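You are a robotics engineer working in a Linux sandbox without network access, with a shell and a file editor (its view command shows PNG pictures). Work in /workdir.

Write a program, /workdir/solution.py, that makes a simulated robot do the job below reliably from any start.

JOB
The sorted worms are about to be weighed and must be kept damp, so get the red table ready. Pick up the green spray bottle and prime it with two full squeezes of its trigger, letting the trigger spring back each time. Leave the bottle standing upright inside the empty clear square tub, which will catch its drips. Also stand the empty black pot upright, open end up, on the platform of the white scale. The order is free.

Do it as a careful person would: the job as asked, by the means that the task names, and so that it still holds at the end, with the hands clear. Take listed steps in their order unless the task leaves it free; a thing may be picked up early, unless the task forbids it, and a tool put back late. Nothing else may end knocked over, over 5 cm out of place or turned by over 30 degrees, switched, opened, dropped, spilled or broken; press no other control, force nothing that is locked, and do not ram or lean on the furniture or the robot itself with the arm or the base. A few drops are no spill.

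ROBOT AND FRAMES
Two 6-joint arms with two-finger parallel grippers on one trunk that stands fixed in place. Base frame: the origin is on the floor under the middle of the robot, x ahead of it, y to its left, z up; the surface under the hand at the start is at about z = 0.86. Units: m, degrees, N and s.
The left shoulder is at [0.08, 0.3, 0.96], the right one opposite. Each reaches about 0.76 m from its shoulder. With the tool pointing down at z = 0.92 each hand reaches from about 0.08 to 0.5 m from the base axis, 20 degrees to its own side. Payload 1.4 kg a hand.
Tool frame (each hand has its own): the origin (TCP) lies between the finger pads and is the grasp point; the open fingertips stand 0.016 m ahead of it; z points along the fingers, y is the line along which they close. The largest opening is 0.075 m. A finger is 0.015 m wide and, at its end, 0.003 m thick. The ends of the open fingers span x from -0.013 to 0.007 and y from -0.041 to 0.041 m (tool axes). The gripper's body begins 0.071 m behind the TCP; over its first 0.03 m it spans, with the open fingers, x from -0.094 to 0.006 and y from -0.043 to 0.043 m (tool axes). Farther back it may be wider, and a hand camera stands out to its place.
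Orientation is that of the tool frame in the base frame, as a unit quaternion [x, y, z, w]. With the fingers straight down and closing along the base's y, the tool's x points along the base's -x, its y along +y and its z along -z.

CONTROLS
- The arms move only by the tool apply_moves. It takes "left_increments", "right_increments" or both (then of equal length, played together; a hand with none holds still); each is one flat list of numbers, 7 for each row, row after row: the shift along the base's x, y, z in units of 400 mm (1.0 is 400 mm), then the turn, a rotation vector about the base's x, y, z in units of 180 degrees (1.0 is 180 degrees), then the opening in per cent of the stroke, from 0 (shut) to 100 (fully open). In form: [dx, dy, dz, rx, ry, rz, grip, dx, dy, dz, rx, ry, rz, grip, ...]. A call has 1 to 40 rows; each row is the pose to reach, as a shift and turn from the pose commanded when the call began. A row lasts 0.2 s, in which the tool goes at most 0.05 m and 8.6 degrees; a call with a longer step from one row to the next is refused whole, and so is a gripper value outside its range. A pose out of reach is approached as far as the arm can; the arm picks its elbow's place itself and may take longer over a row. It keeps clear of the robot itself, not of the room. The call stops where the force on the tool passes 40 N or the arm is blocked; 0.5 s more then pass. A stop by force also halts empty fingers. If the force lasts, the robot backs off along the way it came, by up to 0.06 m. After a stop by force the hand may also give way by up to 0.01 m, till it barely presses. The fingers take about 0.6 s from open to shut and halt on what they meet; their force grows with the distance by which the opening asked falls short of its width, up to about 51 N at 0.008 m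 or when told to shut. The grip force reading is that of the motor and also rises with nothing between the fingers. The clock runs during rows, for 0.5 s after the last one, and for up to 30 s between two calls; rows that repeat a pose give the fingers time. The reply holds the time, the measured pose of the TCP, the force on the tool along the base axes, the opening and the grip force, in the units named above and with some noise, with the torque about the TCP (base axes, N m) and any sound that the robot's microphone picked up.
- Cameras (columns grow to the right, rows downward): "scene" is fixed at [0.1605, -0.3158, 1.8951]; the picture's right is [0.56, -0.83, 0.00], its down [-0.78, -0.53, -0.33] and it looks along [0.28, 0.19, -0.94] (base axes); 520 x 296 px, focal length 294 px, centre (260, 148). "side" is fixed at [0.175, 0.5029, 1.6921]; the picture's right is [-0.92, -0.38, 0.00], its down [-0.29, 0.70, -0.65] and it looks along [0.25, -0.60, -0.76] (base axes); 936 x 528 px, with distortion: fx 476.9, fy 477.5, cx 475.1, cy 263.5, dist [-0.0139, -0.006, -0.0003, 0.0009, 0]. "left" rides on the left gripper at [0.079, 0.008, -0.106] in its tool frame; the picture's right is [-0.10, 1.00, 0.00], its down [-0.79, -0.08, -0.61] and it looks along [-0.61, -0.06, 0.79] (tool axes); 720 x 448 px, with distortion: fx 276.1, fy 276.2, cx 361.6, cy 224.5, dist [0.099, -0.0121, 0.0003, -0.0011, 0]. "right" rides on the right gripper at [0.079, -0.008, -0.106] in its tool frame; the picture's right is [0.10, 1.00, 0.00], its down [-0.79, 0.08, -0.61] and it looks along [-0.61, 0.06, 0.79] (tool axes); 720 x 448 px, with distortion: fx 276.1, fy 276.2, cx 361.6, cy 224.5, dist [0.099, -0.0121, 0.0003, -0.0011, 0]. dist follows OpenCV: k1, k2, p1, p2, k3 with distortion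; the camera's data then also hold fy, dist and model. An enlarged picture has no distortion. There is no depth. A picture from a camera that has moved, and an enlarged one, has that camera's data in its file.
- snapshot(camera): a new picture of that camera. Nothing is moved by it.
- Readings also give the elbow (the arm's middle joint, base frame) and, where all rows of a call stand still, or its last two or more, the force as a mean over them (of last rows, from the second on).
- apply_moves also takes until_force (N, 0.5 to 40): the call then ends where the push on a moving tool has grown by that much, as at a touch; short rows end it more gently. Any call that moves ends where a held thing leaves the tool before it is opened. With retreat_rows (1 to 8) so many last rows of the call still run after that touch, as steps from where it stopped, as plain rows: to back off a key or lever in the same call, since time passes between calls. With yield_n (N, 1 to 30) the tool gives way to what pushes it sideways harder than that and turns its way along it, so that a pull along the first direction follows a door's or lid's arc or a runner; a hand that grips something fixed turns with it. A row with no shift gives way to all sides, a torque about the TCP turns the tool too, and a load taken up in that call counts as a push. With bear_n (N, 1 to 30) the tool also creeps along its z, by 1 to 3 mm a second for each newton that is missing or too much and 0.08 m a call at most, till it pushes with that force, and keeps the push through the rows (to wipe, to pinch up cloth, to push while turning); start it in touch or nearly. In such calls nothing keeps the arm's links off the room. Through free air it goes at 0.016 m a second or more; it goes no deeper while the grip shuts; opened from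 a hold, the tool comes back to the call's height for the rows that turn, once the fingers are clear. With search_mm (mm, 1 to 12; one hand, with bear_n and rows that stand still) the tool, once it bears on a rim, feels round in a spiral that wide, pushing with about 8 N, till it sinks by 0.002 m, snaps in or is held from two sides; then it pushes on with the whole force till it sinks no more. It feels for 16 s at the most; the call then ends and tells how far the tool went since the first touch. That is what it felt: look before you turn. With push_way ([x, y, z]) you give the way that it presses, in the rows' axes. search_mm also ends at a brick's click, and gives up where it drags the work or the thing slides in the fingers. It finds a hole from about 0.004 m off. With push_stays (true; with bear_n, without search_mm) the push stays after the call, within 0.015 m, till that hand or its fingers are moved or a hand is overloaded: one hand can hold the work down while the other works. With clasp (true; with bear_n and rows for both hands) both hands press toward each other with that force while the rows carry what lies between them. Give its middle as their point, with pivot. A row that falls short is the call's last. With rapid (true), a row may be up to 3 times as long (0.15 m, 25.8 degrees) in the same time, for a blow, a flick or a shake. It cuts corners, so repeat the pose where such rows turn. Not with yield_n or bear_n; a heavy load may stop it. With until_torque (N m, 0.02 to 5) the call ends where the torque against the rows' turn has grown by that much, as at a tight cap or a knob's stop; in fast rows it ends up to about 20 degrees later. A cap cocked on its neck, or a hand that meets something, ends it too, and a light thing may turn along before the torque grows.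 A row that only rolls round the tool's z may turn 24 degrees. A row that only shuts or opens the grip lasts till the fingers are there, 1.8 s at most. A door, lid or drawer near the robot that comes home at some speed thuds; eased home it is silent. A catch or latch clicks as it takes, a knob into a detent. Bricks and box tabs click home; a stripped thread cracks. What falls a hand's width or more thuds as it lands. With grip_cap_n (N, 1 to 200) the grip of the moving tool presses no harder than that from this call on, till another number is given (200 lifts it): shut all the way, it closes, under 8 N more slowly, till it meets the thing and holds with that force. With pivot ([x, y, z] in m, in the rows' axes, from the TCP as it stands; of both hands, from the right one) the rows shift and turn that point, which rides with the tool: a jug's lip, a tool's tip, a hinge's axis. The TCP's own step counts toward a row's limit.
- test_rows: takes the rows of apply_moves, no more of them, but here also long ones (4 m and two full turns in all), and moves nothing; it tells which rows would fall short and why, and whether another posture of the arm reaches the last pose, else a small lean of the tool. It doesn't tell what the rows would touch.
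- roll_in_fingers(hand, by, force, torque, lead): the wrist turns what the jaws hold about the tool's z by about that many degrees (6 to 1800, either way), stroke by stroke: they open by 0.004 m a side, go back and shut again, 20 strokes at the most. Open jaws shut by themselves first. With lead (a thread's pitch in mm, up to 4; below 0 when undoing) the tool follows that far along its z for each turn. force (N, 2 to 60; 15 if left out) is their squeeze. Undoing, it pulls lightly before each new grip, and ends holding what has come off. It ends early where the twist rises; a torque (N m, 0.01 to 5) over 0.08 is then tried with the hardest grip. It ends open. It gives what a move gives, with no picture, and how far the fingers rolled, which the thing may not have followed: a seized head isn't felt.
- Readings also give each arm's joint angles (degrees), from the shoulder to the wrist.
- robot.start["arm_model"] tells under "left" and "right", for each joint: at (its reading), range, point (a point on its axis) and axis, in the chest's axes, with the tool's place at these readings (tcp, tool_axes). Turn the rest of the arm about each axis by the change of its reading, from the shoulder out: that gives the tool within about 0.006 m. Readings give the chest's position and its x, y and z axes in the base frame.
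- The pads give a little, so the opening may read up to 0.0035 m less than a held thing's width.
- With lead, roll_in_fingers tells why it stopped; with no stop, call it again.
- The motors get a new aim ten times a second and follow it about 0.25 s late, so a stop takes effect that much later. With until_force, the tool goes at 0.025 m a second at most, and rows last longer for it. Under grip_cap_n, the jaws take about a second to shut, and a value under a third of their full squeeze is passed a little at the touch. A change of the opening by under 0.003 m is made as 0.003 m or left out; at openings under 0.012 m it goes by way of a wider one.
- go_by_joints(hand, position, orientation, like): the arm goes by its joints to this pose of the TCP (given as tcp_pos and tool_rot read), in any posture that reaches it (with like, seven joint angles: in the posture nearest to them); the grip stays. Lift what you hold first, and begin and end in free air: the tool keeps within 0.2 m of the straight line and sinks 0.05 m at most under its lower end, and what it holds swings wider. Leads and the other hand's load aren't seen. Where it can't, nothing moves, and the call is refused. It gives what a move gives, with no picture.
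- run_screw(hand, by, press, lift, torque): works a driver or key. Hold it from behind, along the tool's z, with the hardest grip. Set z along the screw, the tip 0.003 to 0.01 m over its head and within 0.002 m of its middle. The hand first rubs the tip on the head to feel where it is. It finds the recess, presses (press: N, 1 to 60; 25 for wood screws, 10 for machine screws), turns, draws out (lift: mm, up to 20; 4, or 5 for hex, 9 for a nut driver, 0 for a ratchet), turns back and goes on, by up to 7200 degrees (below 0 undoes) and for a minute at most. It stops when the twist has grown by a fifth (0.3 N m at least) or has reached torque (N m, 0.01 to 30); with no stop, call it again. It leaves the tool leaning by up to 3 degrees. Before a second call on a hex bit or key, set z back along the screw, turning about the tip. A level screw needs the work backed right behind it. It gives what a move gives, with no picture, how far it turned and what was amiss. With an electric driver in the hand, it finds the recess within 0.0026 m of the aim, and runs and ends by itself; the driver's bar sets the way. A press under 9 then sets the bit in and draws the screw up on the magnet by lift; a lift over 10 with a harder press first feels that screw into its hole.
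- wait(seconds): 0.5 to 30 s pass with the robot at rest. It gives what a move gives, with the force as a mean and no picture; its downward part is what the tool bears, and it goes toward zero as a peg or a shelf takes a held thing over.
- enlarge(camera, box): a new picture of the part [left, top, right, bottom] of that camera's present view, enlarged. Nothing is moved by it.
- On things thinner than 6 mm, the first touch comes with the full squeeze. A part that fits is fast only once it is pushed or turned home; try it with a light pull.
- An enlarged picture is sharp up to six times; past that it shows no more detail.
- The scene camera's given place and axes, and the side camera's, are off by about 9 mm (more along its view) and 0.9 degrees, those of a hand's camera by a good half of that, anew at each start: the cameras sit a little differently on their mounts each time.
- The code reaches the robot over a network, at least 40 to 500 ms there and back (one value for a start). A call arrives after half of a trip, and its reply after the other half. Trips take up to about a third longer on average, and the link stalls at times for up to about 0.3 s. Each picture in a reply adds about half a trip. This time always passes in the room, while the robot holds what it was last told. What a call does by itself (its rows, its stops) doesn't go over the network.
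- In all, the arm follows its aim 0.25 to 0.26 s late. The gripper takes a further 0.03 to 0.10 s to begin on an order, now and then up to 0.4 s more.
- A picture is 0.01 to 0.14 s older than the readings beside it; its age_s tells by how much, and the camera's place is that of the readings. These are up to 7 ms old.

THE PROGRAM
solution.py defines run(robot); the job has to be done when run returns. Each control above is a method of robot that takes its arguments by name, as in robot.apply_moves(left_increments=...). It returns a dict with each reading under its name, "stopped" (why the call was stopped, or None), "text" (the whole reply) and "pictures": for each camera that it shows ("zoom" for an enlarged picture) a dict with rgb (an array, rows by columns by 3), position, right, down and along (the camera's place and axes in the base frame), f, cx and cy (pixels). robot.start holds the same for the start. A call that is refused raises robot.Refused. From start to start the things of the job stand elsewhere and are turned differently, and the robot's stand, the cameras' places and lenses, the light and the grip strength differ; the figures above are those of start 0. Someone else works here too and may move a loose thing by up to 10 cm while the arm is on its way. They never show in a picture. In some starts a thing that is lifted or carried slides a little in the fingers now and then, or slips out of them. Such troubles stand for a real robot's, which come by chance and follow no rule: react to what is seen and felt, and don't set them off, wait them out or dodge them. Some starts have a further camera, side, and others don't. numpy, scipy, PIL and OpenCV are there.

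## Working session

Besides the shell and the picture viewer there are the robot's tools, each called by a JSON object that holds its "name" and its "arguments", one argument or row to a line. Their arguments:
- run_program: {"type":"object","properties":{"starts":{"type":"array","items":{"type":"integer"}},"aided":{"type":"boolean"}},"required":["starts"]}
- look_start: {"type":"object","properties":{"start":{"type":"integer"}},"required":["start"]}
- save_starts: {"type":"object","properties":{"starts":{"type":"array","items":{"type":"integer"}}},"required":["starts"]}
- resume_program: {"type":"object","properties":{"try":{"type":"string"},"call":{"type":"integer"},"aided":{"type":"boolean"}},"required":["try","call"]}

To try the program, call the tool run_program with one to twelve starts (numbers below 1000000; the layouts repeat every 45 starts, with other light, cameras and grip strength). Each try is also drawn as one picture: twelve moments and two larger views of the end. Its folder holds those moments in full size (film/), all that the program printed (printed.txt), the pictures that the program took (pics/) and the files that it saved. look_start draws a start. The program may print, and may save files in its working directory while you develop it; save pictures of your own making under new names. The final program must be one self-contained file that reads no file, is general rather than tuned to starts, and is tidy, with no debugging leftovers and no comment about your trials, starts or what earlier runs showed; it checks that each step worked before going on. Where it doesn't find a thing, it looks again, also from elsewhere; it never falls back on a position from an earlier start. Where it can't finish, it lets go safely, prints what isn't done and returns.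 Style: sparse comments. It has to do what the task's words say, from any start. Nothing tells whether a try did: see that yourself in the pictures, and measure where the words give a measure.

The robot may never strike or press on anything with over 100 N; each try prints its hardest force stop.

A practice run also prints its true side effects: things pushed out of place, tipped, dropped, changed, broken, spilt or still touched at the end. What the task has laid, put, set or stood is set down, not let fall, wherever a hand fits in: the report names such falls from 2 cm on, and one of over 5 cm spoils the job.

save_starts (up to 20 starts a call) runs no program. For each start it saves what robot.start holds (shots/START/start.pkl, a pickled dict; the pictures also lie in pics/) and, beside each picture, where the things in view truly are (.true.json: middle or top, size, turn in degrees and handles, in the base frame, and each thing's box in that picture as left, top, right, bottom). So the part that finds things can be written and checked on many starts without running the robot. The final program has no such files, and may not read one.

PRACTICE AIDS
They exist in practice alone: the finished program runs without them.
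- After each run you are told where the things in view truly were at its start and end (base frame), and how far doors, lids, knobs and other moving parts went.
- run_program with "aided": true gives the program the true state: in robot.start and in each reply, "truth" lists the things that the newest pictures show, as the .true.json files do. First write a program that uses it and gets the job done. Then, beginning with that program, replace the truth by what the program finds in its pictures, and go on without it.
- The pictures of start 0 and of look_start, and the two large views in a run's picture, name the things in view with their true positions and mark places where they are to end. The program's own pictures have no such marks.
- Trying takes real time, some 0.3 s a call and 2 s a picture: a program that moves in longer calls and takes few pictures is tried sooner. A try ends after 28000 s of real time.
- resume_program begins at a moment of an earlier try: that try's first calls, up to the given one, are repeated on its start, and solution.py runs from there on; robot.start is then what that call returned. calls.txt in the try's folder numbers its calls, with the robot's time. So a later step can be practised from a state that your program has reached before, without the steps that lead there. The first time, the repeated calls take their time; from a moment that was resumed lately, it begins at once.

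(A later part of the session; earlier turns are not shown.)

```bash
cd /workdir && cat src/e_plan.py src/f_eyes.py src/z_debug.py
```

```text
# ---------------------------------------------------------------- planning

# yaws and turns: the headings tried in a search and in a fit; match: the least that counts as seen;
# blocks (x, half x, half y, rounding, height) stand for it as an obstacle, balls when it is carried.
Thing = namedtuple('Thing', 'shape yaws turns match weight blocks balls')
THINGS = {
    'bottle': Thing(BOTTLE, range(0, 360, 90), range(0, 360, 45), 0.36, 6.0,
                    [(0, 0.016, 0, 0.026, 0.135), (0.009, 0.036, 0, 0.014, 0.224)],
                    np.array([[x, 0, z, 0.026] for x in (-0.016, 0.016) for z in (0.024, 0.07)] + [[0.03, 0, 0.19, 0.03]])),
    'pot': Thing(POT, [0], [0], 0.33, 1.0, [(0, 0, 0, POT_RADIUS, POT_HEIGHT)],
                 np.array([[*point, 0.02] for z, r in ((0.018, 0.033), (0.08, 0.038), (0.14, 0.046))
                           for point in ring(z, r, count=8)])),
    'scale': Thing(SCALE, range(0, 90, 10), range(0, 360, 90), 0.45, None, [(0, 0.105, 0.096, 0, 0.03)], NO_BALLS),
    'tub': Thing(TUB, range(0, 90, 10), [0], 0.4, None, [(0, 0.064, 0.064, 0.032, TUB_HEIGHT)], NO_BALLS),
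    'fallen pot': Thing(FALLEN_POT, range(0, 360, 20), (0, 180), 0.42, None, [], NO_BALLS)}
NAMES = 'bottle', 'pot', 'scale', 'tub'

# pose: the tool in the thing's frame; near and far: (back, up) of the places to look from; width: the opening when it holds.
Grasp = namedtuple('Grasp', 'pose opening cost near far width')


def head_grasps(angle):
    """The bottle's head by its sides, from behind (0) or from the front (180)."""
    for pitch, cost in ((15, 0), (25, 0.2), (6, 0.5)) if angle == 0 else ((15, 0.3), (25, 0.2), (5, 0.5)):
        pose = frame((0.002 if angle == 0 else 0.01, 0, 0.205), pointing(angle, pitch))
        yield Grasp(pose, STROKE, cost, (0.08, 0.005), (0.17, 0.02), (0.015, 0.03))


def tail_grasps():
    """The back end of the head, for a bottle at the limit of reach."""
    for pitch in (5, -5):
        yield Grasp(frame((-0.02, 0, 0.205), pointing(0, pitch)), STROKE, 2.0, (0.07, 0.005), (0.15, 0.02), (0.015, 0.03))


def neck_grasps(angle):
    """The bottle's neck, with the fingers passing the trigger and the head's tail; at full reach, with their tips."""
    side = abs(angle)
    opening = STROKE if side > 140 or side < 50 else 0.052 if side < 95 else 0.042
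    aside = np.sign(angle) * {110: 0.003, 120: 0.003, 130: 0.003, 150: -0.007, 160: -0.004}.get(side, 0)
    for pitch, short, cost in ((0, 0.005, 0.7 + 0.4 * (10 < side < 70)), (-9, 0.005, 0.8), (-3, 0.013, 4), (-9, 0.014, 4)):
        pose = frame((0, 0, 0.143), pointing(angle, pitch)) @ frame((0, aside, -short))
        cost += {110: 0.5, 120: 1.2, 130: 2.5, 140: np.inf, 150: 3.0, 160: 0.8}.get(side, 0)
        yield Grasp(pose, opening, cost, (0.08, 0), (0.17, 0.04), (0.018, 0.037))


def rim_grasps():
    """The pot's rim, one finger inside and one outside."""
    for pitch, cost in ((45, 0), (32, 0.1), (22, 0.4), (16, 1.0)):
        depth = 0.02 if pitch > 20 else 0.016
        for angle, side in itertools.product(range(0, 360, 15), (-1, 1)):
            tip = frame((0.012, side * 0.06, POT_HEIGHT - depth), spin('x', -6 * side) @ pointing(0, pitch))
            pose = frame(R=spin('z', angle)) @ tip @ frame((-0.006, 0, -0.016))
            yield Grasp(pose, 0.05, cost, (0.018, 0.046), (0.08, 0.07), (0.0015, 0.02))


def pinch_grasps():
    """One finger before the trigger and one behind the collar; the width is that with the trigger pressed home."""
    for pitch, cost in ((-6, 0), (0, 0.1)):
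        yield Grasp(frame((0.015, 0.006, 0.152), pointing(-90, pitch)), STROKE, cost, (0.085, 0), (0.1, 0), (0.043, 0.054))


ANGLES = range(-170, 181, 10)
HOLDS, NECKS = list(head_grasps(0)), {angle: list(neck_grasps(angle)) for angle in ANGLES}
GRASPS = {'bottle': sum(NECKS.values(), [*HOLDS, *head_grasps(180), *tail_grasps()]), 'pot': list(rim_grasps())}


def on_side(T):
    return T[2, 2] < 0.5


def stand_off(T, grasp, by=None):
    """The tool pose T of a grasp, drawn back and up; for a thing on its side, up is along its axis."""
    thing, (back, up) = T @ inv(grasp.pose), by or grasp.near
    axis = thing[:3, 2] if on_side(thing) else UP
    away = np.cross(axis, T[:3, 1])
    return shifted(T, back * away / norm(away) + up * axis)


def obstacles(where, *but):
    return [(T @ frame((x, 0, 0)), *size) for name, T in where.items() if name not in but for x, *size in THINGS[name].blocks]


def strain(arm, T, grasp, blocks):
    """The cost of taking or leaving a thing with the tool at T: infinite where that is out of reach or too tight."""
    if abs(wrap(heading_of(T) - bearing(T[:3, 3] - arm.base))) > 75 or arm.room(T) < 2:
        return np.inf
    poses = T, stand_off(T, grasp)
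    room, gap = arm.room(*poses), min(arm.gap(P, blocks) for P in poses)
    if room < 2 or gap < -0.006:
        return np.inf
    missed = sum(apart(T, miss) < 0.03 and norm(offset(T, miss)[3:]) < 0.25 for miss in arm.misses)
    return 3 * ramp(room, 20, 2) ** 2 + 3 * ramp(gap, 0.045, 0.008) ** 2 + 30 * ramp(gap, 0.007, -0.006) + 1.5 * missed


def ways_to_take(arms, where, name, grasps):
    """(cost, arm, grasp) for each possible grasp, cheapest first."""
    blocks = obstacles(where, name)
    ways = [(grasp.cost + strain(arm, where[name] @ grasp.pose, grasp, blocks), arm, grasp) for arm in arms for grasp in grasps]
    return sorted((way for way in ways if way[0] < np.inf), key=first)


def nearest_grasp(arms, T, grasps):
    """The arm and grasp that come closest to reaching a thing."""
    return min(itertools.product(arms, grasps), key=lambda way: norm(apply(T @ way[1].pose, -way[0].tool) - way[0].base))


def best_place(arm, name, grasp, held, where, targets, sliding, limit=np.inf):
    """The cheapest of the (cost, target) given, for a thing that lies at held in the tool frame; sliding is preferred."""
    options, tool, blocks, thing = [], inv(held), obstacles(where, name), THINGS[name]
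    for cost, target in targets:
        if cost >= limit or len(options) >= 40 and cost > sorted(cost for cost, _ in options)[11]:
            break
        cost += strain(arm, target @ tool, grasp, blocks)
        if cost < limit:
            options.append((cost, target))
    lifts = [(cost + arm.burden(T @ tool, thing.weight) + 5 * sliding, T) for cost, T in options]
    best = min([(limit, None)] + lifts, key=first)
    for cost, target in by_cost(options)[:12 * sliding]:
        if cost < best[0] and arm.route(where[name] @ tool, target @ tool, blocks, placed(held, thing.balls), level=True):
            return cost, target
    return best


def best_transfer(arms, where, name, targets, sliding):
    """The cheapest (cost, arm, grasp) that brings a thing to one of the targets."""
    best = np.inf, None, None
    for cost, arm, grasp in ways_to_take(arms, where, name, GRASPS[name]):
        more, target = best_place(arm, name, grasp, inv(grasp.pose), where, targets, sliding, best[0] - cost)
        if target is not None:
            best = cost + more, arm, grasp
    return best


def by_cost(options):
    return sorted(options, key=first)


def tub_targets(where):
    x, y = where['tub'][:2, 3]
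    return [(0, standing(x, y, yaw, TABLE + TUB_FLOOR)) for yaw in range(-90, 91, 10)]


def platform_targets(where):
    """Poses for the pot; for a far scale it may be set on its near edge, leaning a little toward the robot."""
    targets = []
    for x, y, lean in itertools.product((0, -0.02, 0.02, -0.035, 0.035), (0, -0.008, 0.008), (0, 5, 10)):
        spot = apply(where['scale'], PLATFORM + [x, y, 0])
        cost, leaning = 100 * abs(y) + 40 * abs(x) + 0.2 * lean, about(spot - [0.049, 0, 0], spin('y', -lean))
        targets += [(cost, leaning @ standing(*spot[:2], yaw, spot[2])) for yaw in range(0, 360, 15)]
    return by_cost(targets)


def free_spots(where, name):
    """(cost, x, y) of places on the table with room for a thing, cheaper where it can slide straight there."""
    blocks, radius = obstacles(where, name), 0.042 if name == 'bottle' else POT_RADIUS
    here = where[name][:2, 3]
    spots = [(x, y) for x in np.arange(0.48, 0.76, 0.03) for y in np.arange(-0.42 if x < 0.64 else -0.33, 0.4, 0.03)]
    for spot in spots + [here]:
        gap = clearance(np.array([[*spot, TABLE, radius]]), blocks)
        if gap > 0.012:
            way = clearance(np.array([[*point, TABLE, radius] for point in np.linspace(here, spot, 10)[1:]]), blocks)
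            yield 2 * ramp(gap, 0.06, 0.012) ** 2 + 3 * ramp(way, 0.02, -0.03) + 2 * norm(here - spot), *spot


def turning_targets(right, where):
    """Places for the bottle, cheapest where the right hand can take its head from behind, at once or after more turns."""
    targets, blocks, neck, offs = [], obstacles(where, 'bottle'), NECKS[0][0], np.array(ANGLES)
    angle_costs = np.array([[NECKS[-wrap(off - heading)][0].cost for off in offs] for heading in offs])
    for cost, x, y in by_cost(free_spots(where, 'bottle'))[:140]:
        out = np.array([x, y]) - right.base[:2]
        poses = [standing(x, y, bearing(out) + off) for off in offs]
        ready = np.array([min(hold.cost + strain(right, T @ hold.pose, hold, blocks) for hold in HOLDS) for T in poses])
        rest = np.where(ready < 2, ready + (offs / 60) ** 2 + 3 * ramp(y, -0.24, -0.42),
                        14 + abs(offs) / 20 + 20 * max(norm(out) - 0.62, 0))
        sweep = np.array([strain(right, T @ neck.pose, neck, blocks) for T in poses])
        for _, i, j in itertools.product(range(2), *[np.flatnonzero(sweep < np.inf)] * 2):
            turn = 3 + angle_costs[i] + sweep[i] + 2 * sweep[min(i, j):max(i, j) + 1].max()
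            rest = np.minimum(rest, turn + np.roll(rest, i - j))
        targets += zip(cost + rest, poses)
    return by_cost(targets)


def priming_place(left, right, held, where):
    """(cost, pose, grasp): a place for the bottle low over a flat spot that both hands reach, and the left hand's pinch."""
    blocks, best, tool = obstacles(where, 'bottle'), (np.inf, None, None), inv(held)
    spots = [(cost, (x, y, TABLE)) for cost, x, y in free_spots(where, 'bottle')]
    if 'scale' in where:
        spots += [(4.5, apply(where['scale'], PLATFORM + [x, 0, 0])) for x in (0, -0.04, 0.04)]
    places = itertools.product(spots, (0.035, 0.06, 0.09, 0.12), range(-20, 101, 10), pinch_grasps())
    for cost, spot, lift, yaw, grasp in by_cost((cost + 20 * lift + grasp.cost, spot, lift, yaw, grasp)
                                                for (cost, spot), lift, yaw, grasp in places if norm(spot - left.base) < 0.78):
        if cost >= best[0]:
            break
        T = standing(*spot[:2], yaw, spot[2] + lift)
        hold, pinch = T @ tool, T @ grasp.pose
        before = stand_off(pinch, grasp, grasp.far)
        cost += right.burden(hold, THINGS['bottle'].weight)
        room = cost < best[0] and min(right.room(hold), left.room(pinch, before))
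        cost += 2 * ramp(room, 22, 5) ** 2 + 3 * ramp(left.joints(pinch)[0][2], 50, 25) ** 2
        if room > 5 and cost < best[0]:
            gap = min(right.gap(hold, blocks), left.gap(pinch, blocks), left.gap(before, blocks))
            cost += 4 * ramp(gap, 0.05, 0.015) ** 2
            if gap > 0.015 and cost < best[0]:
                best = cost, T, grasp
    return best

# ---------------------------------------------------------------- finding things

WORKSPACE = (0.25, -0.65), (0.95, 0.75)
FAR = 0.03, 0.03, 0.02, 4, 4, 12
NEAR = 0.01, 0.01, 0.008, 2, 2, 6
CLOSE = 0.004, 0.004, 0.004, 1.5, 1.5, 4
HELD = 0.004, 0.004, 0.007, 7, 7, 7
Sighting = namedtuple('Sighting', 'pose match lookout')


def track(view, name, expected, spread, pivot):
    """A thing's pose in a hand camera's picture, or None if it is not about where it is expected."""
    shape, centre = POT_CLOSE if name == 'pot' else THINGS[name].shape, apply(expected, pivot)
    shifts = grid(0.006 * round(spread[0] / 0.003), 0.006, 0.006 * (np.arange(-2, 3) if spread is HELD else np.arange(-5, 6)))
    guesses = []
    for lean in grid(14 * (spread is HELD), 7):
        T = about(centre, from_rotvec(np.radians(lean))) @ expected
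        scores = scan(shape, view, T, shifts, 0.008)
        guesses += [(scores[index], shifted(T, shifts[index])) for index in np.argsort(-scores)[:300]]
    starts = [expected]
    for _, T in sorted(guesses, key=first, reverse=True)[:300]:
        if len(starts) < 5 and all(norm(offset(T, other)[:3]) > 0.012 for other in starts):
            starts.append(T)
    T, match = best_fit(shape, [view], starts, spread, 0.008, expected, pivot)
    for _ in range(3):
        if name == 'bottle':
            around = [turned(T, a) for a in (0, -15, 15)]
        else:
            around = [shifted(T, shift) for shift in grid(0.014, 0.014, (-0.008, 0, 0.008))]
        before, (T, match) = match, max((T, match), best_fit(shape, [view], around, spread, 0.005, expected, pivot), key=second)
        if match < before + 0.02:
            break
    SHOW('track', view, name, T, match, expected, spread, pivot)
    return T if match > THINGS[name].match * (0.65 if spread in (CLOSE, HELD) else 0.8) else None


class Lookout:
    """A camera that overlooks the table. Its error shows as a shift, which a thing at a hand reveals."""

    def __init__(self, robot, camera):
        self.robot, self.camera, self.shift, self.last = robot, camera, np.zeros(3), {}
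        self.view = View(robot.start['pictures'][camera])
        self.doubt, lean, self.range = {'scene': (0.024, 1, 3), 'side': (0.015, 1, 3)}.get(camera, (0.04, 5, 0.75))
        self.on_table, self.in_detail = (0.02, 0.02, 0.003, lean - 0.7, lean - 0.7, 20), (0.02, 0.02, 0.012, lean, lean, 20)

    def refresh(self):
        self.view = View(self.robot.snapshot(camera=self.camera)['pictures'][self.camera])

    def masked(self, view, covers):
        return view.without([(points - self.shift, margin) for points, margin in covers])

    def candidates(self, name, low, high, z, covers=()):
        thing, view = THINGS[name], self.masked(self.view, covers)
        fits = [best_fit(thing.shape, [view], [turned(T, a) for a in thing.turns], self.on_table, 0.012)
                for T in likely_places(thing.shape, view, low, high, z, thing.yaws, 5)
                if norm(offset(view.pose, T)[:3]) < self.range]
        return sorted((item for item in fits if item[1] > 0.7 * thing.match), key=second, reverse=True)

    def enlarged(self, point, radius):
        middle, half = self.view.project(point), radius / self.view.pixel(point)
        box = np.clip([middle - half, middle + half], 0, self.view.size).astype(int)
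        if (box[1] - box[0]).min() < 16:
            return self.view
        return View(self.robot.enlarge(camera=self.camera, box=box.ravel().tolist())['pictures']['zoom'])

    def inspect(self, name, T, covers):
        """A closer look at a thing that seems to stand at T."""
        thing = THINGS[name]
        view = self.masked(self.enlarged(apply(T, thing.shape.middle), thing.shape.radius + 0.04), covers)
        seen, match = best_fit(thing.shape, [view], [turned(T, a) for a in thing.turns], self.in_detail, 0.012)
        SHOW(self.camera, view, name, seen, match, T)
        return on_level(view, thing.shape, seen, T[2, 3]), match

    def find(self, name, covers, near=None, z=TABLE, steady=False):
        """A sighting of a thing, sought near a pose or else on the whole table; None if it is not seen.

        A half hidden thing fits in many ways, so with steady the last sighting stands unless another is clearly better.
        """
        area = WORKSPACE if near is None else [near[:2, 3] - self.shift[:2] + side * 0.175 for side in (-1, 1)]
        best, candidates = Sighting(None, THINGS[name].match, self), self.candidates(name, *area, z, covers)[:3]
        if steady and self.unmoved(name, covers) > max([best.match] + [rough - 0.15 for _, rough in candidates]):
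            DBG('steady', self.camera, name, [round(float(r), 2) for _, r in candidates])
            return self.last[name]
        for T, rough in candidates:
            if rough > best.match - 0.05 or best.pose is None:
                best = max(best, Sighting(*self.inspect(name, T, covers), self), key=second)
                if best.match > THINGS[name].match + 0.15:
                    break
        return None if best.pose is None else best

    def align(self, name, T):
        """Learns the shift from a thing whose pose a hand knows."""
        thing = THINGS[name]
        guess, shifts = shifted(T, -self.shift), grid(0.07, 0.007)
        guess = shifted(guess, shifts[scan(thing.shape, self.view, guess, shifts, 0.007).argmax()])
        view = self.enlarged(apply(guess, thing.shape.middle), thing.shape.radius + 0.04)
        starts = [shifted(guess, shift) for shift in grid(0.01, 0.01)]
        seen, match = best_fit(thing.shape, [view], starts, (0.02, 0.02, 0.012, 3, 3, 6), 0.012, guess)
        SHOW(self.camera + ' align', view, name, seen, match, guess)
        if match > 0.85 * thing.match:
            ray = seen[:3, 3] - view.pose[:3, 3]
            self.shift = T[:3, 3] - seen[:3, 3] - ray * (T[2, 3] - seen[2, 3]) / ray[2]
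            self.doubt = 0.004 * norm(ray) / abs(ray[2]) / match
            DBG('align', self.camera, name, match, self.shift * 1000)

    def unmoved(self, name, covers):
        """How well the picture shows a thing where this camera last saw it."""
        if name not in self.last:
            return 0.0
        T = self.last[name].pose
        seen, match = fit(THINGS[name].shape, [self.masked(self.view, covers)], T, self.on_table, 0.012)
        SHOW(self.camera + ' unmoved', self.view, name, seen, match, T)
        return match * (apart(seen, T) < 0.012)

    def confirms(self, name, covers):
        self.refresh()
        return self.unmoved(name, covers) > THINGS[name].match


def agreed(sightings):
    """One pose from the sightings of a thing: their mean where they agree, else the best match."""
    poses = [shifted(pose, lookout.shift) for pose, _, lookout in sightings]
    lead = poses[np.argmax([sighting.match for sighting in sightings])]
    weights = [(apart(T, lead) < 0.08) / sighting.lookout.doubt ** 2 for T, sighting in zip(poses, sightings)]
    return frame(np.average([T[:3, 3] for T in poses], axis=0, weights=weights), lead[:3, :3])


np.set_printoptions(precision=1,suppress=True,linewidth=200)
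_S=dict(n=0,t=0,calls=0,truth={})
def LOG(arm,part,reply):
    _S['t']=reply.get('time',_S['t'])
    if part is not None:
        import pickle
        _S.setdefault('moves',[]).append(dict(t=_S['t'],hand=arm.hand,aim=arm.joints(part[-1])[0],read=arm.joints(arm.pose)[0],pose=arm.pose,goal=arm.goal,w=arm.weight,load=len(arm.load),force=np.array(reply[arm.hand+'_ft_force']),torque=reply[arm.hand+'_wrist_torque'],trim=arm.trim,opening=arm.opening,n=len(part),lever=(arm.pose[:3,3]-arm.skeleton(arm.joints(arm.pose)[0])[:3])@spin('z',arm.joints(arm.pose)[0][0])[:,0]))
        pickle.dump(_S['moves'],open('moves.pkl','wb'))
    if 'out of reach' in reply['text']: print('  OUT OF REACH',[l for l in reply['text'].split('\n') if 'reach' in l][:1])
    if reply.get('stopped'): print('  STOPPED',reply['stopped'])
    for l in reply['text'].split('\n'):
        if not any(l.startswith(k) for k in('time','left','right','chest')) and l.strip() and part is not None: print('  TEXT',l[:200])
    for t in reply.get('truth',None) or []:
        if t['name'] in('water mister','black pot') and part is None:
            new=(t.get('centre'),t.get('yaw'),t.get('tilt'),t.get('foot_top_z'))
            if _S['truth'].get(t['name'])!=new: print('    truth',t['name'][:5],*new)
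            _S['truth'][t['name']]=new
def tilt(T): return np.degrees(np.arccos(np.clip(T[2, 2], -1, 1)))
def _fmt(a):
    if isinstance(a,dict): return '{'+' '.join(f'{k}:{_fmt(v)}' for k,v in a.items())+'}'
    if isinstance(a,np.ndarray) and a.shape==(4,4): return f'({a[0,3]:.3f},{a[1,3]:.3f},{a[2,3]:.3f} y{bearing(a[:,0]):.0f} t{tilt(a):.0f})'
    if isinstance(a,Grasp): return f'z{a.pose[2,3]:.3f} a{wrap(bearing(a.pose[:,1])-90):.0f} p{-np.degrees(np.arcsin(a.pose[2,2])):.0f}'
    if isinstance(a,float): return f'{a:.4g}'
    return str(a)
def DBG(*a): print(f"{_S['t']:.0f}s",*map(_fmt,a),flush=True)
_init=View.__init__
def _keep(self,picture,pose=None): _init(self,picture,pose); self.picture=picture
View.__init__=_keep
def SHOW(tag,view,name,T,match,expected,spread=None,pivot=None):
    shape=POT_CLOSE if name=='pot' and spread else THINGS[name].shape; _S['n']+=1
    import pickle
    pickle.dump(dict(tag=tag,picture={**view.picture,'rgb':cv2.imencode('.jpg',view.picture['rgb'],[1,97])[1]},pose=view.pose,name=name,T=T,match=match,expected=expected,spread=spread,pivot=pivot),open(f"v{_S['n']:03d}.pkl",'wb'))
    im=(255*np.clip(view.rgb[:,:,::-1]/255,0,1)**.7).astype(np.uint8).copy()
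    if T is not None:
        X,n,c=shape.outline(view,T,4)
        for u in view.project(apply(T,X)):
            if abs(u).max()<5000: cv2.circle(im,tuple(np.round(u).astype(int).tolist()),1,(255,255,0),-1)
    if tag.startswith('track'): im=im[::-1,::-1].copy()
    im=cv2.resize(im,(520,320),interpolation=cv2.INTER_AREA)
    cv2.putText(im,f"{_S['n']} {_S['t']:.0f}s {tag} {name} {match:.2f}",(4,18),0,.6,(0,255,255),2)
    cv2.imwrite(f"v{_S['n']:03d}_{tag.split()[0]}.jpg",im)
    print(f"   #{_S['n']} {tag} {name} {match:.2f} {_fmt(T)} d{offset(expected,T)[:3]*1000}")
_run=run
def run(robot):
    import io,contextlib,traceback,sys
    with open('log.txt','w') as f, contextlib.redirect_stdout(f):
        try: _run(robot)
        except Exception: traceback.print_exc(file=f)
    print(open('log.txt').read().strip().split('\n')[-1][-200:])
```

```bash
cd /workdir && ls runs/047_start141 | head -30; cat runs/047_start141/printed.txt; grep -n "" runs/047_start141/log.txt | sed -n 1,400p | cut -c1-220 | awk 'NR>60' | head -150
```

```text
calls.txt
film
film.png
log.txt
moves.pkl
pics
printed.txt
solution.py
v001.pkl
v001_scene.jpg
v002.pkl
v002_scene.jpg
v003.pkl
v003_scene.jpg
v004.pkl
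v004_scene.jpg
v005.pkl
v005_side.jpg
v006.pkl
v006_side.jpg
v007.pkl
v007_side.jpg
v008.pkl
v008_side.jpg
v009.pkl
v009_track.jpg
v010.pkl
v010_scene.jpg
v011.pkl
v011_side.jpg
The job is done.
61:135s align scene bottle 0.6844 [ 6.1 -2.   0. ]
62:   #33 side align bottle 0.51 (0.538,-0.061,0.867 y86 t1) d[-1.  -6.6  6.7]
63:135s align side bottle 0.506 [ -2.1 -14.7   0. ]
64:135s observe {bottle:(0.536,-0.071,0.860 y83 t0) pot:(0.443,0.185,0.860 y-7 t0) scale:(0.757,0.154,0.862 y-98 t0) tub:(0.519,-0.295,0.860 y19 t0)} {}
65:135s take bottle right z0.205 a0 p15
66:   #34 track bottle 0.69 (0.517,-0.062,0.860 y85 t5) d[-4.6  2.6  4.7]
67:   #35 track bottle 0.46 (0.518,-0.061,0.860 y85 t6) d[ 0.6  1.1 -0.1]
68:148s grasp error [ 0.1 -0.5  0.1] [ 0.5 -0.1  0.1]
69:151s shut 0.0237
70:   #36 track bottle 0.57 (0.518,-0.066,0.859 y85 t5) d[ 1.9 -4.7 -1. ]
71:151s load 0.0237 [-0.  -0.2 -0.6] [-1.3 -0.5  0.4]
72:   #37 scene align bottle 0.55 (0.530,-0.070,0.858 y86 t1) d[-5.  -0.9 -0.9]
73:151s align scene bottle 0.5519 [ 4.4 -8.2  0. ]
74:   #38 scene unmoved scale 0.95 (0.749,0.158,0.861 y-98 t0) d[-0.5  0.1  0.2]
75:151s steady scene scale [0.95, 0.5, 0.42]
76:   #39 scene unmoved tub 0.53 (0.513,-0.296,0.860 y19 t0) d[-0.7 -3.3  0. ]
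77:151s steady scene tub [0.55, 0.33]
78:   #40 side align bottle 0.17 (0.538,-0.060,0.862 y85 t1) d[-5.3 -3.4  2.8]
79:   #41 side unmoved scale 0.85 (0.762,0.163,0.867 y-99 t0) d[-0.7 -2.6  2.7]
80:151s steady side scale [0.84, 0.39, 0.38]
81:   #42 side unmoved tub 0.96 (0.518,-0.281,0.861 y19 t0) d[-0.4 -0.5  0.7]
82:151s steady side tub [0.95, 0.41, 0.37]
83:151s observe {bottle:(0.534,-0.078,0.859 y86 t1) pot:(0.443,0.182,0.860 y-7 t0) scale:(0.756,0.150,0.862 y-98 t0) tub:(0.517,-0.298,0.860 y19 t0)} {scale:2 tub:2}
84:   #43 track bottle 0.54 (0.529,-0.063,0.859 y69 t6) d[-1.6  4.   0.7]
85:158s load 0.0237 [ 0.1 -0.6  0.3] [ 1.1  0.7 -0.6]
86:   #44 track bottle 0.55 (0.526,-0.067,0.886 y68 t6) d[0.1 0.1 0. ]
87:162s load 0.0237 [0. 0. 0.] [ 0.  -0.1  0. ]
88:   #45 track bottle 0.56 (0.520,-0.091,0.922 y71 t6) d[-14.3  -8.8  29. ]
89:   #46 track bottle 0.53 (0.523,-0.093,0.922 y71 t6) d[ 2.7 -1.8 -0. ]
90:   #47 track bottle 0.40 (0.523,-0.093,0.921 y70 t6) d[ 0.1  0.1 -0.9]
91:181s grasp error [-0.2  1.6 -0.5] [ 0.2 -0.5 -0.8]
92:  TEXT heard: click
93:183s squeezed 0.0491 True
94:   #48 track bottle 0.43 (0.525,-0.088,0.922 y70 t5) d[1.7 4.6 1.9]
95:192s grasp error [0.5 1.8 3.1] [ 0.9 -0.5  0.4]
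96:   #49 track bottle 0.43 (0.525,-0.088,0.923 y70 t5) d[ 0.5 -0.1  0.8]
97:194s grasp error [ 0.4 -0.2  2.2] [-0.  -0.3  0.1]
98:  TEXT heard: click
99:197s squeezed 0.046 True
100:199s let go [ 0.1  1.6 -2. ]
101:210s parked left [ 0.7 -1.9 -5.1]
102:   #50 track bottle 0.56 (0.527,-0.061,0.900 y69 t6) d[-0.   2.8  0.2]
103:210s load 0.0237 [-0.2 -0.  -0. ] [0.8 0.  0. ]
104:   #51 scene align bottle 0.58 (0.535,-0.071,0.904 y70 t1) d[-0.4 -2.3  4.5]
105:210s align scene bottle 0.5842 [ 3.3 -5.4  0. ]
106:   #52 scene unmoved tub 0.54 (0.515,-0.294,0.860 y21 t0) d[ 1.8 -1.9  0.1]
107:210s steady scene tub [0.48]
108:   #53 side align bottle 0.18 (0.545,-0.064,0.906 y70 t2) d[ 3.8 -1.2  6. ]
109:   #54 side unmoved tub 0.96 (0.518,-0.281,0.861 y19 t0) d[-0.3 -0.5  0.5]
110:210s steady side tub [0.96, 0.41, 0.41]
111:210s observe {bottle:(0.539,-0.077,0.900 y69 t1) pot:(0.442,0.183,0.860 y-7 t0) scale:(0.756,0.152,0.862 y-98 t0) tub:(0.517,-0.297,0.860 y19 t0)} {tub:2}
112:   #55 track bottle 0.53 (0.520,-0.282,0.967 y39 t5) d[1.1 0.5 0.3]
113:218s load 0.0237 [0.3 0.1 0.2] [ 0.1 -0.2  0.1]
114:   #56 scene unmoved tub 0.89 (0.514,-0.294,0.860 y20 t0) d[ 0.9 -1.3 -0. ]
115:   #57 track bottle 0.57 (0.516,-0.279,0.879 y39 t5) d[ 1.1  1.9 -3. ]
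116:224s load 0.0237 [ 0.8 -0.  -3.2] [ 0.3 -0.1 -0.1]
117:224s low 0.002395
118:231s lower -6 [-2.1  0.3 -2.6] [-0.  -0.3 -0.1]
119:232s lower -14 [-1.9  1.2 -2.7] [ 0.1 -0.6  0.1]
120:234s lower -22 [-1.8  2.8 -3.7] [ 0.6 -1.7  0.7]
121:237s let go [-0.9  0.8  0.4]
122:245s parked right [ 2.1  0.8 -2.2]
123:   #58 scene bottle 0.63 (0.515,-0.296,0.868 y42 t1) d[-2.8  0.8  3.7]
124:   #59 scene pot 0.56 (0.435,0.186,0.860 y-7 t1) d[-2.7 -2.6 -0.3]
125:   #60 scene scale 0.98 (0.745,0.157,0.868 y-98 t1) d[-3.8 -0.5  7.8]
126:   #61 scene tub 0.90 (0.511,-0.289,0.869 y20 t0) d[-3.7  4.5  8.8]
127:   #62 side bottle 0.57 (0.521,-0.286,0.868 y42 t0) d[-10.3 -11.9   3.3]
128:   #63 side pot 0.66 (0.449,0.189,0.872 y-4 t0) d[  1.  -11.6  12.4]
129:   #64 side scale 0.97 (0.758,0.155,0.875 y-99 t1) d[-5.2 -9.6 11. ]
130:   #65 side tub 0.97 (0.518,-0.282,0.865 y19 t0) d[-0.2 -1.3  4.3]
131:245s observe {bottle:(0.519,-0.301,0.864 y42 t0) pot:(0.442,0.183,0.860 y-4 t0) scale:(0.756,0.152,0.862 y-98 t0) tub:(0.517,-0.296,0.860 y19 t0)} {bottle:2 pot:2 scale:2 tub:2}
132:   #66 track pot 0.68 (0.449,0.163,0.871 y-3 t5) d[  7.4 -20.1  11.3]
133:   #67 scene align pot 0.54 (0.437,0.187,0.864 y-2 t1) d[4.4 0.5 4.1]
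134:259s align scene pot 0.5448 [  4.9 -13.5   0. ]
135:   #68 side align pot 0.68 (0.449,0.190,0.871 y-3 t1) d[ -2.7 -12.9  11.4]
136:259s align side pot 0.6778 [ -6.8 -26.6   0. ]
137:259s observe {bottle:(0.518,-0.311,0.864 y42 t0) pot:(0.443,0.174,0.860 y-3 t0) scale:(0.755,0.142,0.862 y-98 t0) tub:(0.515,-0.306,0.860 y19 t0)} {}
138:259s take pot left z0.146 a0 p16
139:   #69 track pot 0.83 (0.447,0.165,0.875 y-2 t6) d[-1.9  1.7  3.6]
140:   #70 track pot 0.50 (0.439,0.168,0.875 y-1 t5) d[-7.9  2.8 -0.3]
141:273s grasp error [-1.9  2.   0.9] [0.3 1.8 1.6]
142:275s shut 0.0101
143:   #71 track pot 0.51 (0.436,0.163,0.873 y-3 t8) d[-4.7 -5.2 -2.8]
144:275s load 0.0101 [ 0.6  2.2 -0.2] [-2.7  2.5 -1.5]
145:   #72 track pot 0.64 (0.486,0.139,0.907 y-9 t21) d[ 51.  -24.7   4.7]
146:279s load 0.0078 [3.2 1.9 3.2] [ -8.9 -16.3  -7.5]
147:   #73 scene align pot 0.59 (0.470,0.154,0.885 y-12 t15) d[-7.2 -1.3 -5.5]
148:279s align scene pot 0.5933 [20.6 -4.5  0. ]
149:   #74 scene unmoved scale 0.95 (0.749,0.158,0.861 y-98 t0) d[-0.2  0.2  0.1]
150:279s steady scene scale [0.95, 0.54, 0.43]
151:   #75 side align pot 0.55 (0.477,0.153,0.891 y-15 t14) d[-5.1 -1.5  0.8]
152:279s align side pot 0.5501 [12.2 -4.8  0. ]
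153:   #76 side unmoved scale 0.93 (0.762,0.163,0.867 y-99 t0) d[-1.  -2.3  2.5]
154:279s steady side scale [0.92, 0.43, 0.39]
155:279s observe {bottle:(0.536,-0.298,0.864 y42 t0) pot:(0.489,0.149,0.890 y-10 t17) scale:(0.772,0.156,0.862 y-98 t0) tub:(0.533,-0.293,0.860 y19 t0)} {scale:2}
156:   #77 track pot 0.66 (0.785,0.136,0.949 y-46 t10) d[ 3.8 -3.   1.6]
157:288s load 0.0078 [0.4 2.7 1.7] [-1.8 -0.6 -0.5]
158:   #78 scene align pot 0.39 (0.746,0.155,0.943 y-46 t5) d[-20.6  -2.6   7.2]
159:288s align scene pot 0.3876 [44.  -9.9  0. ]
160:   #79 scene unmoved scale 0.78 (0.751,0.157,0.861 y-99 t0) d[ 1.5 -1.   0. ]
161:288s steady scene scale [0.78, 0.44, 0.44]
162:   #80 side align pot 0.42 (0.768,0.160,0.930 y-45 t3) d[-0.3  8.8 -5.8]
163:288s align side pot 0.4192 [29.1 -7.9  0. ]
164:   #81 side unmoved scale 0.91 (0.762,0.162,0.867 y-99 t0) d[-1.  -2.9  2.7]
165:288s steady side scale [0.91, 0.58, 0.43]
166:288s observe {bottle:(0.556,-0.301,0.864 y42 t0) pot:(0.794,0.146,0.936 y-46 t10) scale:(0.793,0.152,0.862 y-98 t0) tub:(0.553,-0.296,0.860 y19 t0)} {scale:2}
167:  STOPPED stopped in row 2 (left hand): the force on the tool passed its limit at 40 N (the readings are from after the stop); the commanded pose is now the measured one
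168:  TEXT stops so far: 1, the hardest at 40 N
169:  TEXT stopped in row 2 (left hand): the force on the tool passed its limit at 40 N (the readings are from after the stop); the commanded pose is now the measured one
170:297s resume right [ 1.2  0.7 -0.9]
171:297s resume left [ 2.3 -0.4  3.3]
172:Setback: stopped in row 2 (left hand): the force on the tool passed its limit at 40 N (the readings are from after the stop); the commanded pose is now the measured one
173:  TEXT stops so far: 1, the hardest at 40 N
174:  TEXT stops so far: 1, the hardest at 40 N
175:  TEXT stops so far: 1, the hardest at 40 N
176:  TEXT stops so far: 1, the hardest at 40 N
177:309s lower -6 [ 8.1 -1.4 16. ] [-0.9 -4.  -0.1]
178:  TEXT stops so far: 1, the hardest at 40 N
179:  TEXT stops so far: 1, the hardest at 40 N
180:312s let go [0.5 0.2 0.8]
181:  TEXT stops so far: 1, the hardest at 40 N
182:  TEXT stops so far: 1, the hardest at 40 N
183:320s parked left [ 1.8  1.6 -0.5]
184:   #82 scene bottle 0.63 (0.515,-0.296,0.868 y42 t1) d[-3.3  1.1  3.6]
185:   #83 scene pot 0.60 (0.556,0.150,0.868 y-2 t1) d[-5.9 -2.3  8.1]
186:   #84 scene scale 0.86 (0.746,0.157,0.867 y-98 t1) d[-5.9 -0.4  7.1]
187:   #85 scene tub 0.89 (0.511,-0.289,0.869 y20 t0) d[-3.4  4.   8.7]
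188:   #86 side bottle 0.57 (0.521,-0.286,0.868 y42 t0) d[-0.1 -1.1  3.7]
189:   #87 side pot 0.70 (0.570,0.151,0.873 y3 t1) d[ -2.6 -11.5  12.7]
190:   #88 side scale 0.94 (0.759,0.156,0.875 y-99 t0) d[-5.2 -9.1 10.4]
191:   #89 side tub 0.96 (0.518,-0.282,0.865 y19 t0) d[-0.2 -1.3  4.3]
192:320s observe {bottle:(0.556,-0.301,0.864 y42 t0) pot:(0.603,0.147,0.860 y3 t0) scale:(0.793,0.152,0.862 y-99 t0) tub:(0.553,-0.296,0.860 y19 t0)} {bottle:2 pot:2 scale:2 tub:2}
193:  TEXT stops so far: 1, the hardest at 40 N
194:   #90 track pot 0.70 (0.572,0.140,0.876 y1 t3) d[-30.6  -7.3  15.7]
195:   #91 scene align pot 0.60 (0.556,0.149,0.866 y1 t1) d[-6.8 -1.2  5.7]
196:333s align scene pot 0.6015 [ 6.9 -9.4  0. ]
197:   #92 side align pot 0.70 (0.570,0.151,0.873 y2 t1) d[ -0.5 -18.1  13.1]
198:333s align side pot 0.7009 [ -7.7 -22.6   0. ]
199:333s observe {bottle:(0.519,-0.307,0.864 y42 t0) pot:(0.565,0.141,0.860 y1 t0) scale:(0.756,0.146,0.862 y-99 t0) tub:(0.516,-0.302,0.860 y19 t0)} {}
200:333s take pot left z0.146 a0 p16
201:  TEXT stops so far: 1, the hardest at 40 N
202:   #93 track pot 0.79 (0.571,0.128,0.876 y0 t6) d[ -0.8 -12.1   0.5]
203:  TEXT stops so far: 1, the hardest at 40 N
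204:  TEXT stops so far: 1, the hardest at 40 N
205:  TEXT stops so far: 1, the hardest at 40 N
206:  TEXT stops so far: 1, the hardest at 40 N
207:   #94 track pot 0.47 (0.563,0.132,0.875 y1 t5) d[-8.1  3.7 -0.9]
208:347s grasp error [-1.7  4.1 -0.5] [0.6 2.4 0.3]
209:  TEXT stops so far: 1, the hardest at 40 N
210:  TEXT stops so far: 1, the hardest at 40 N
```

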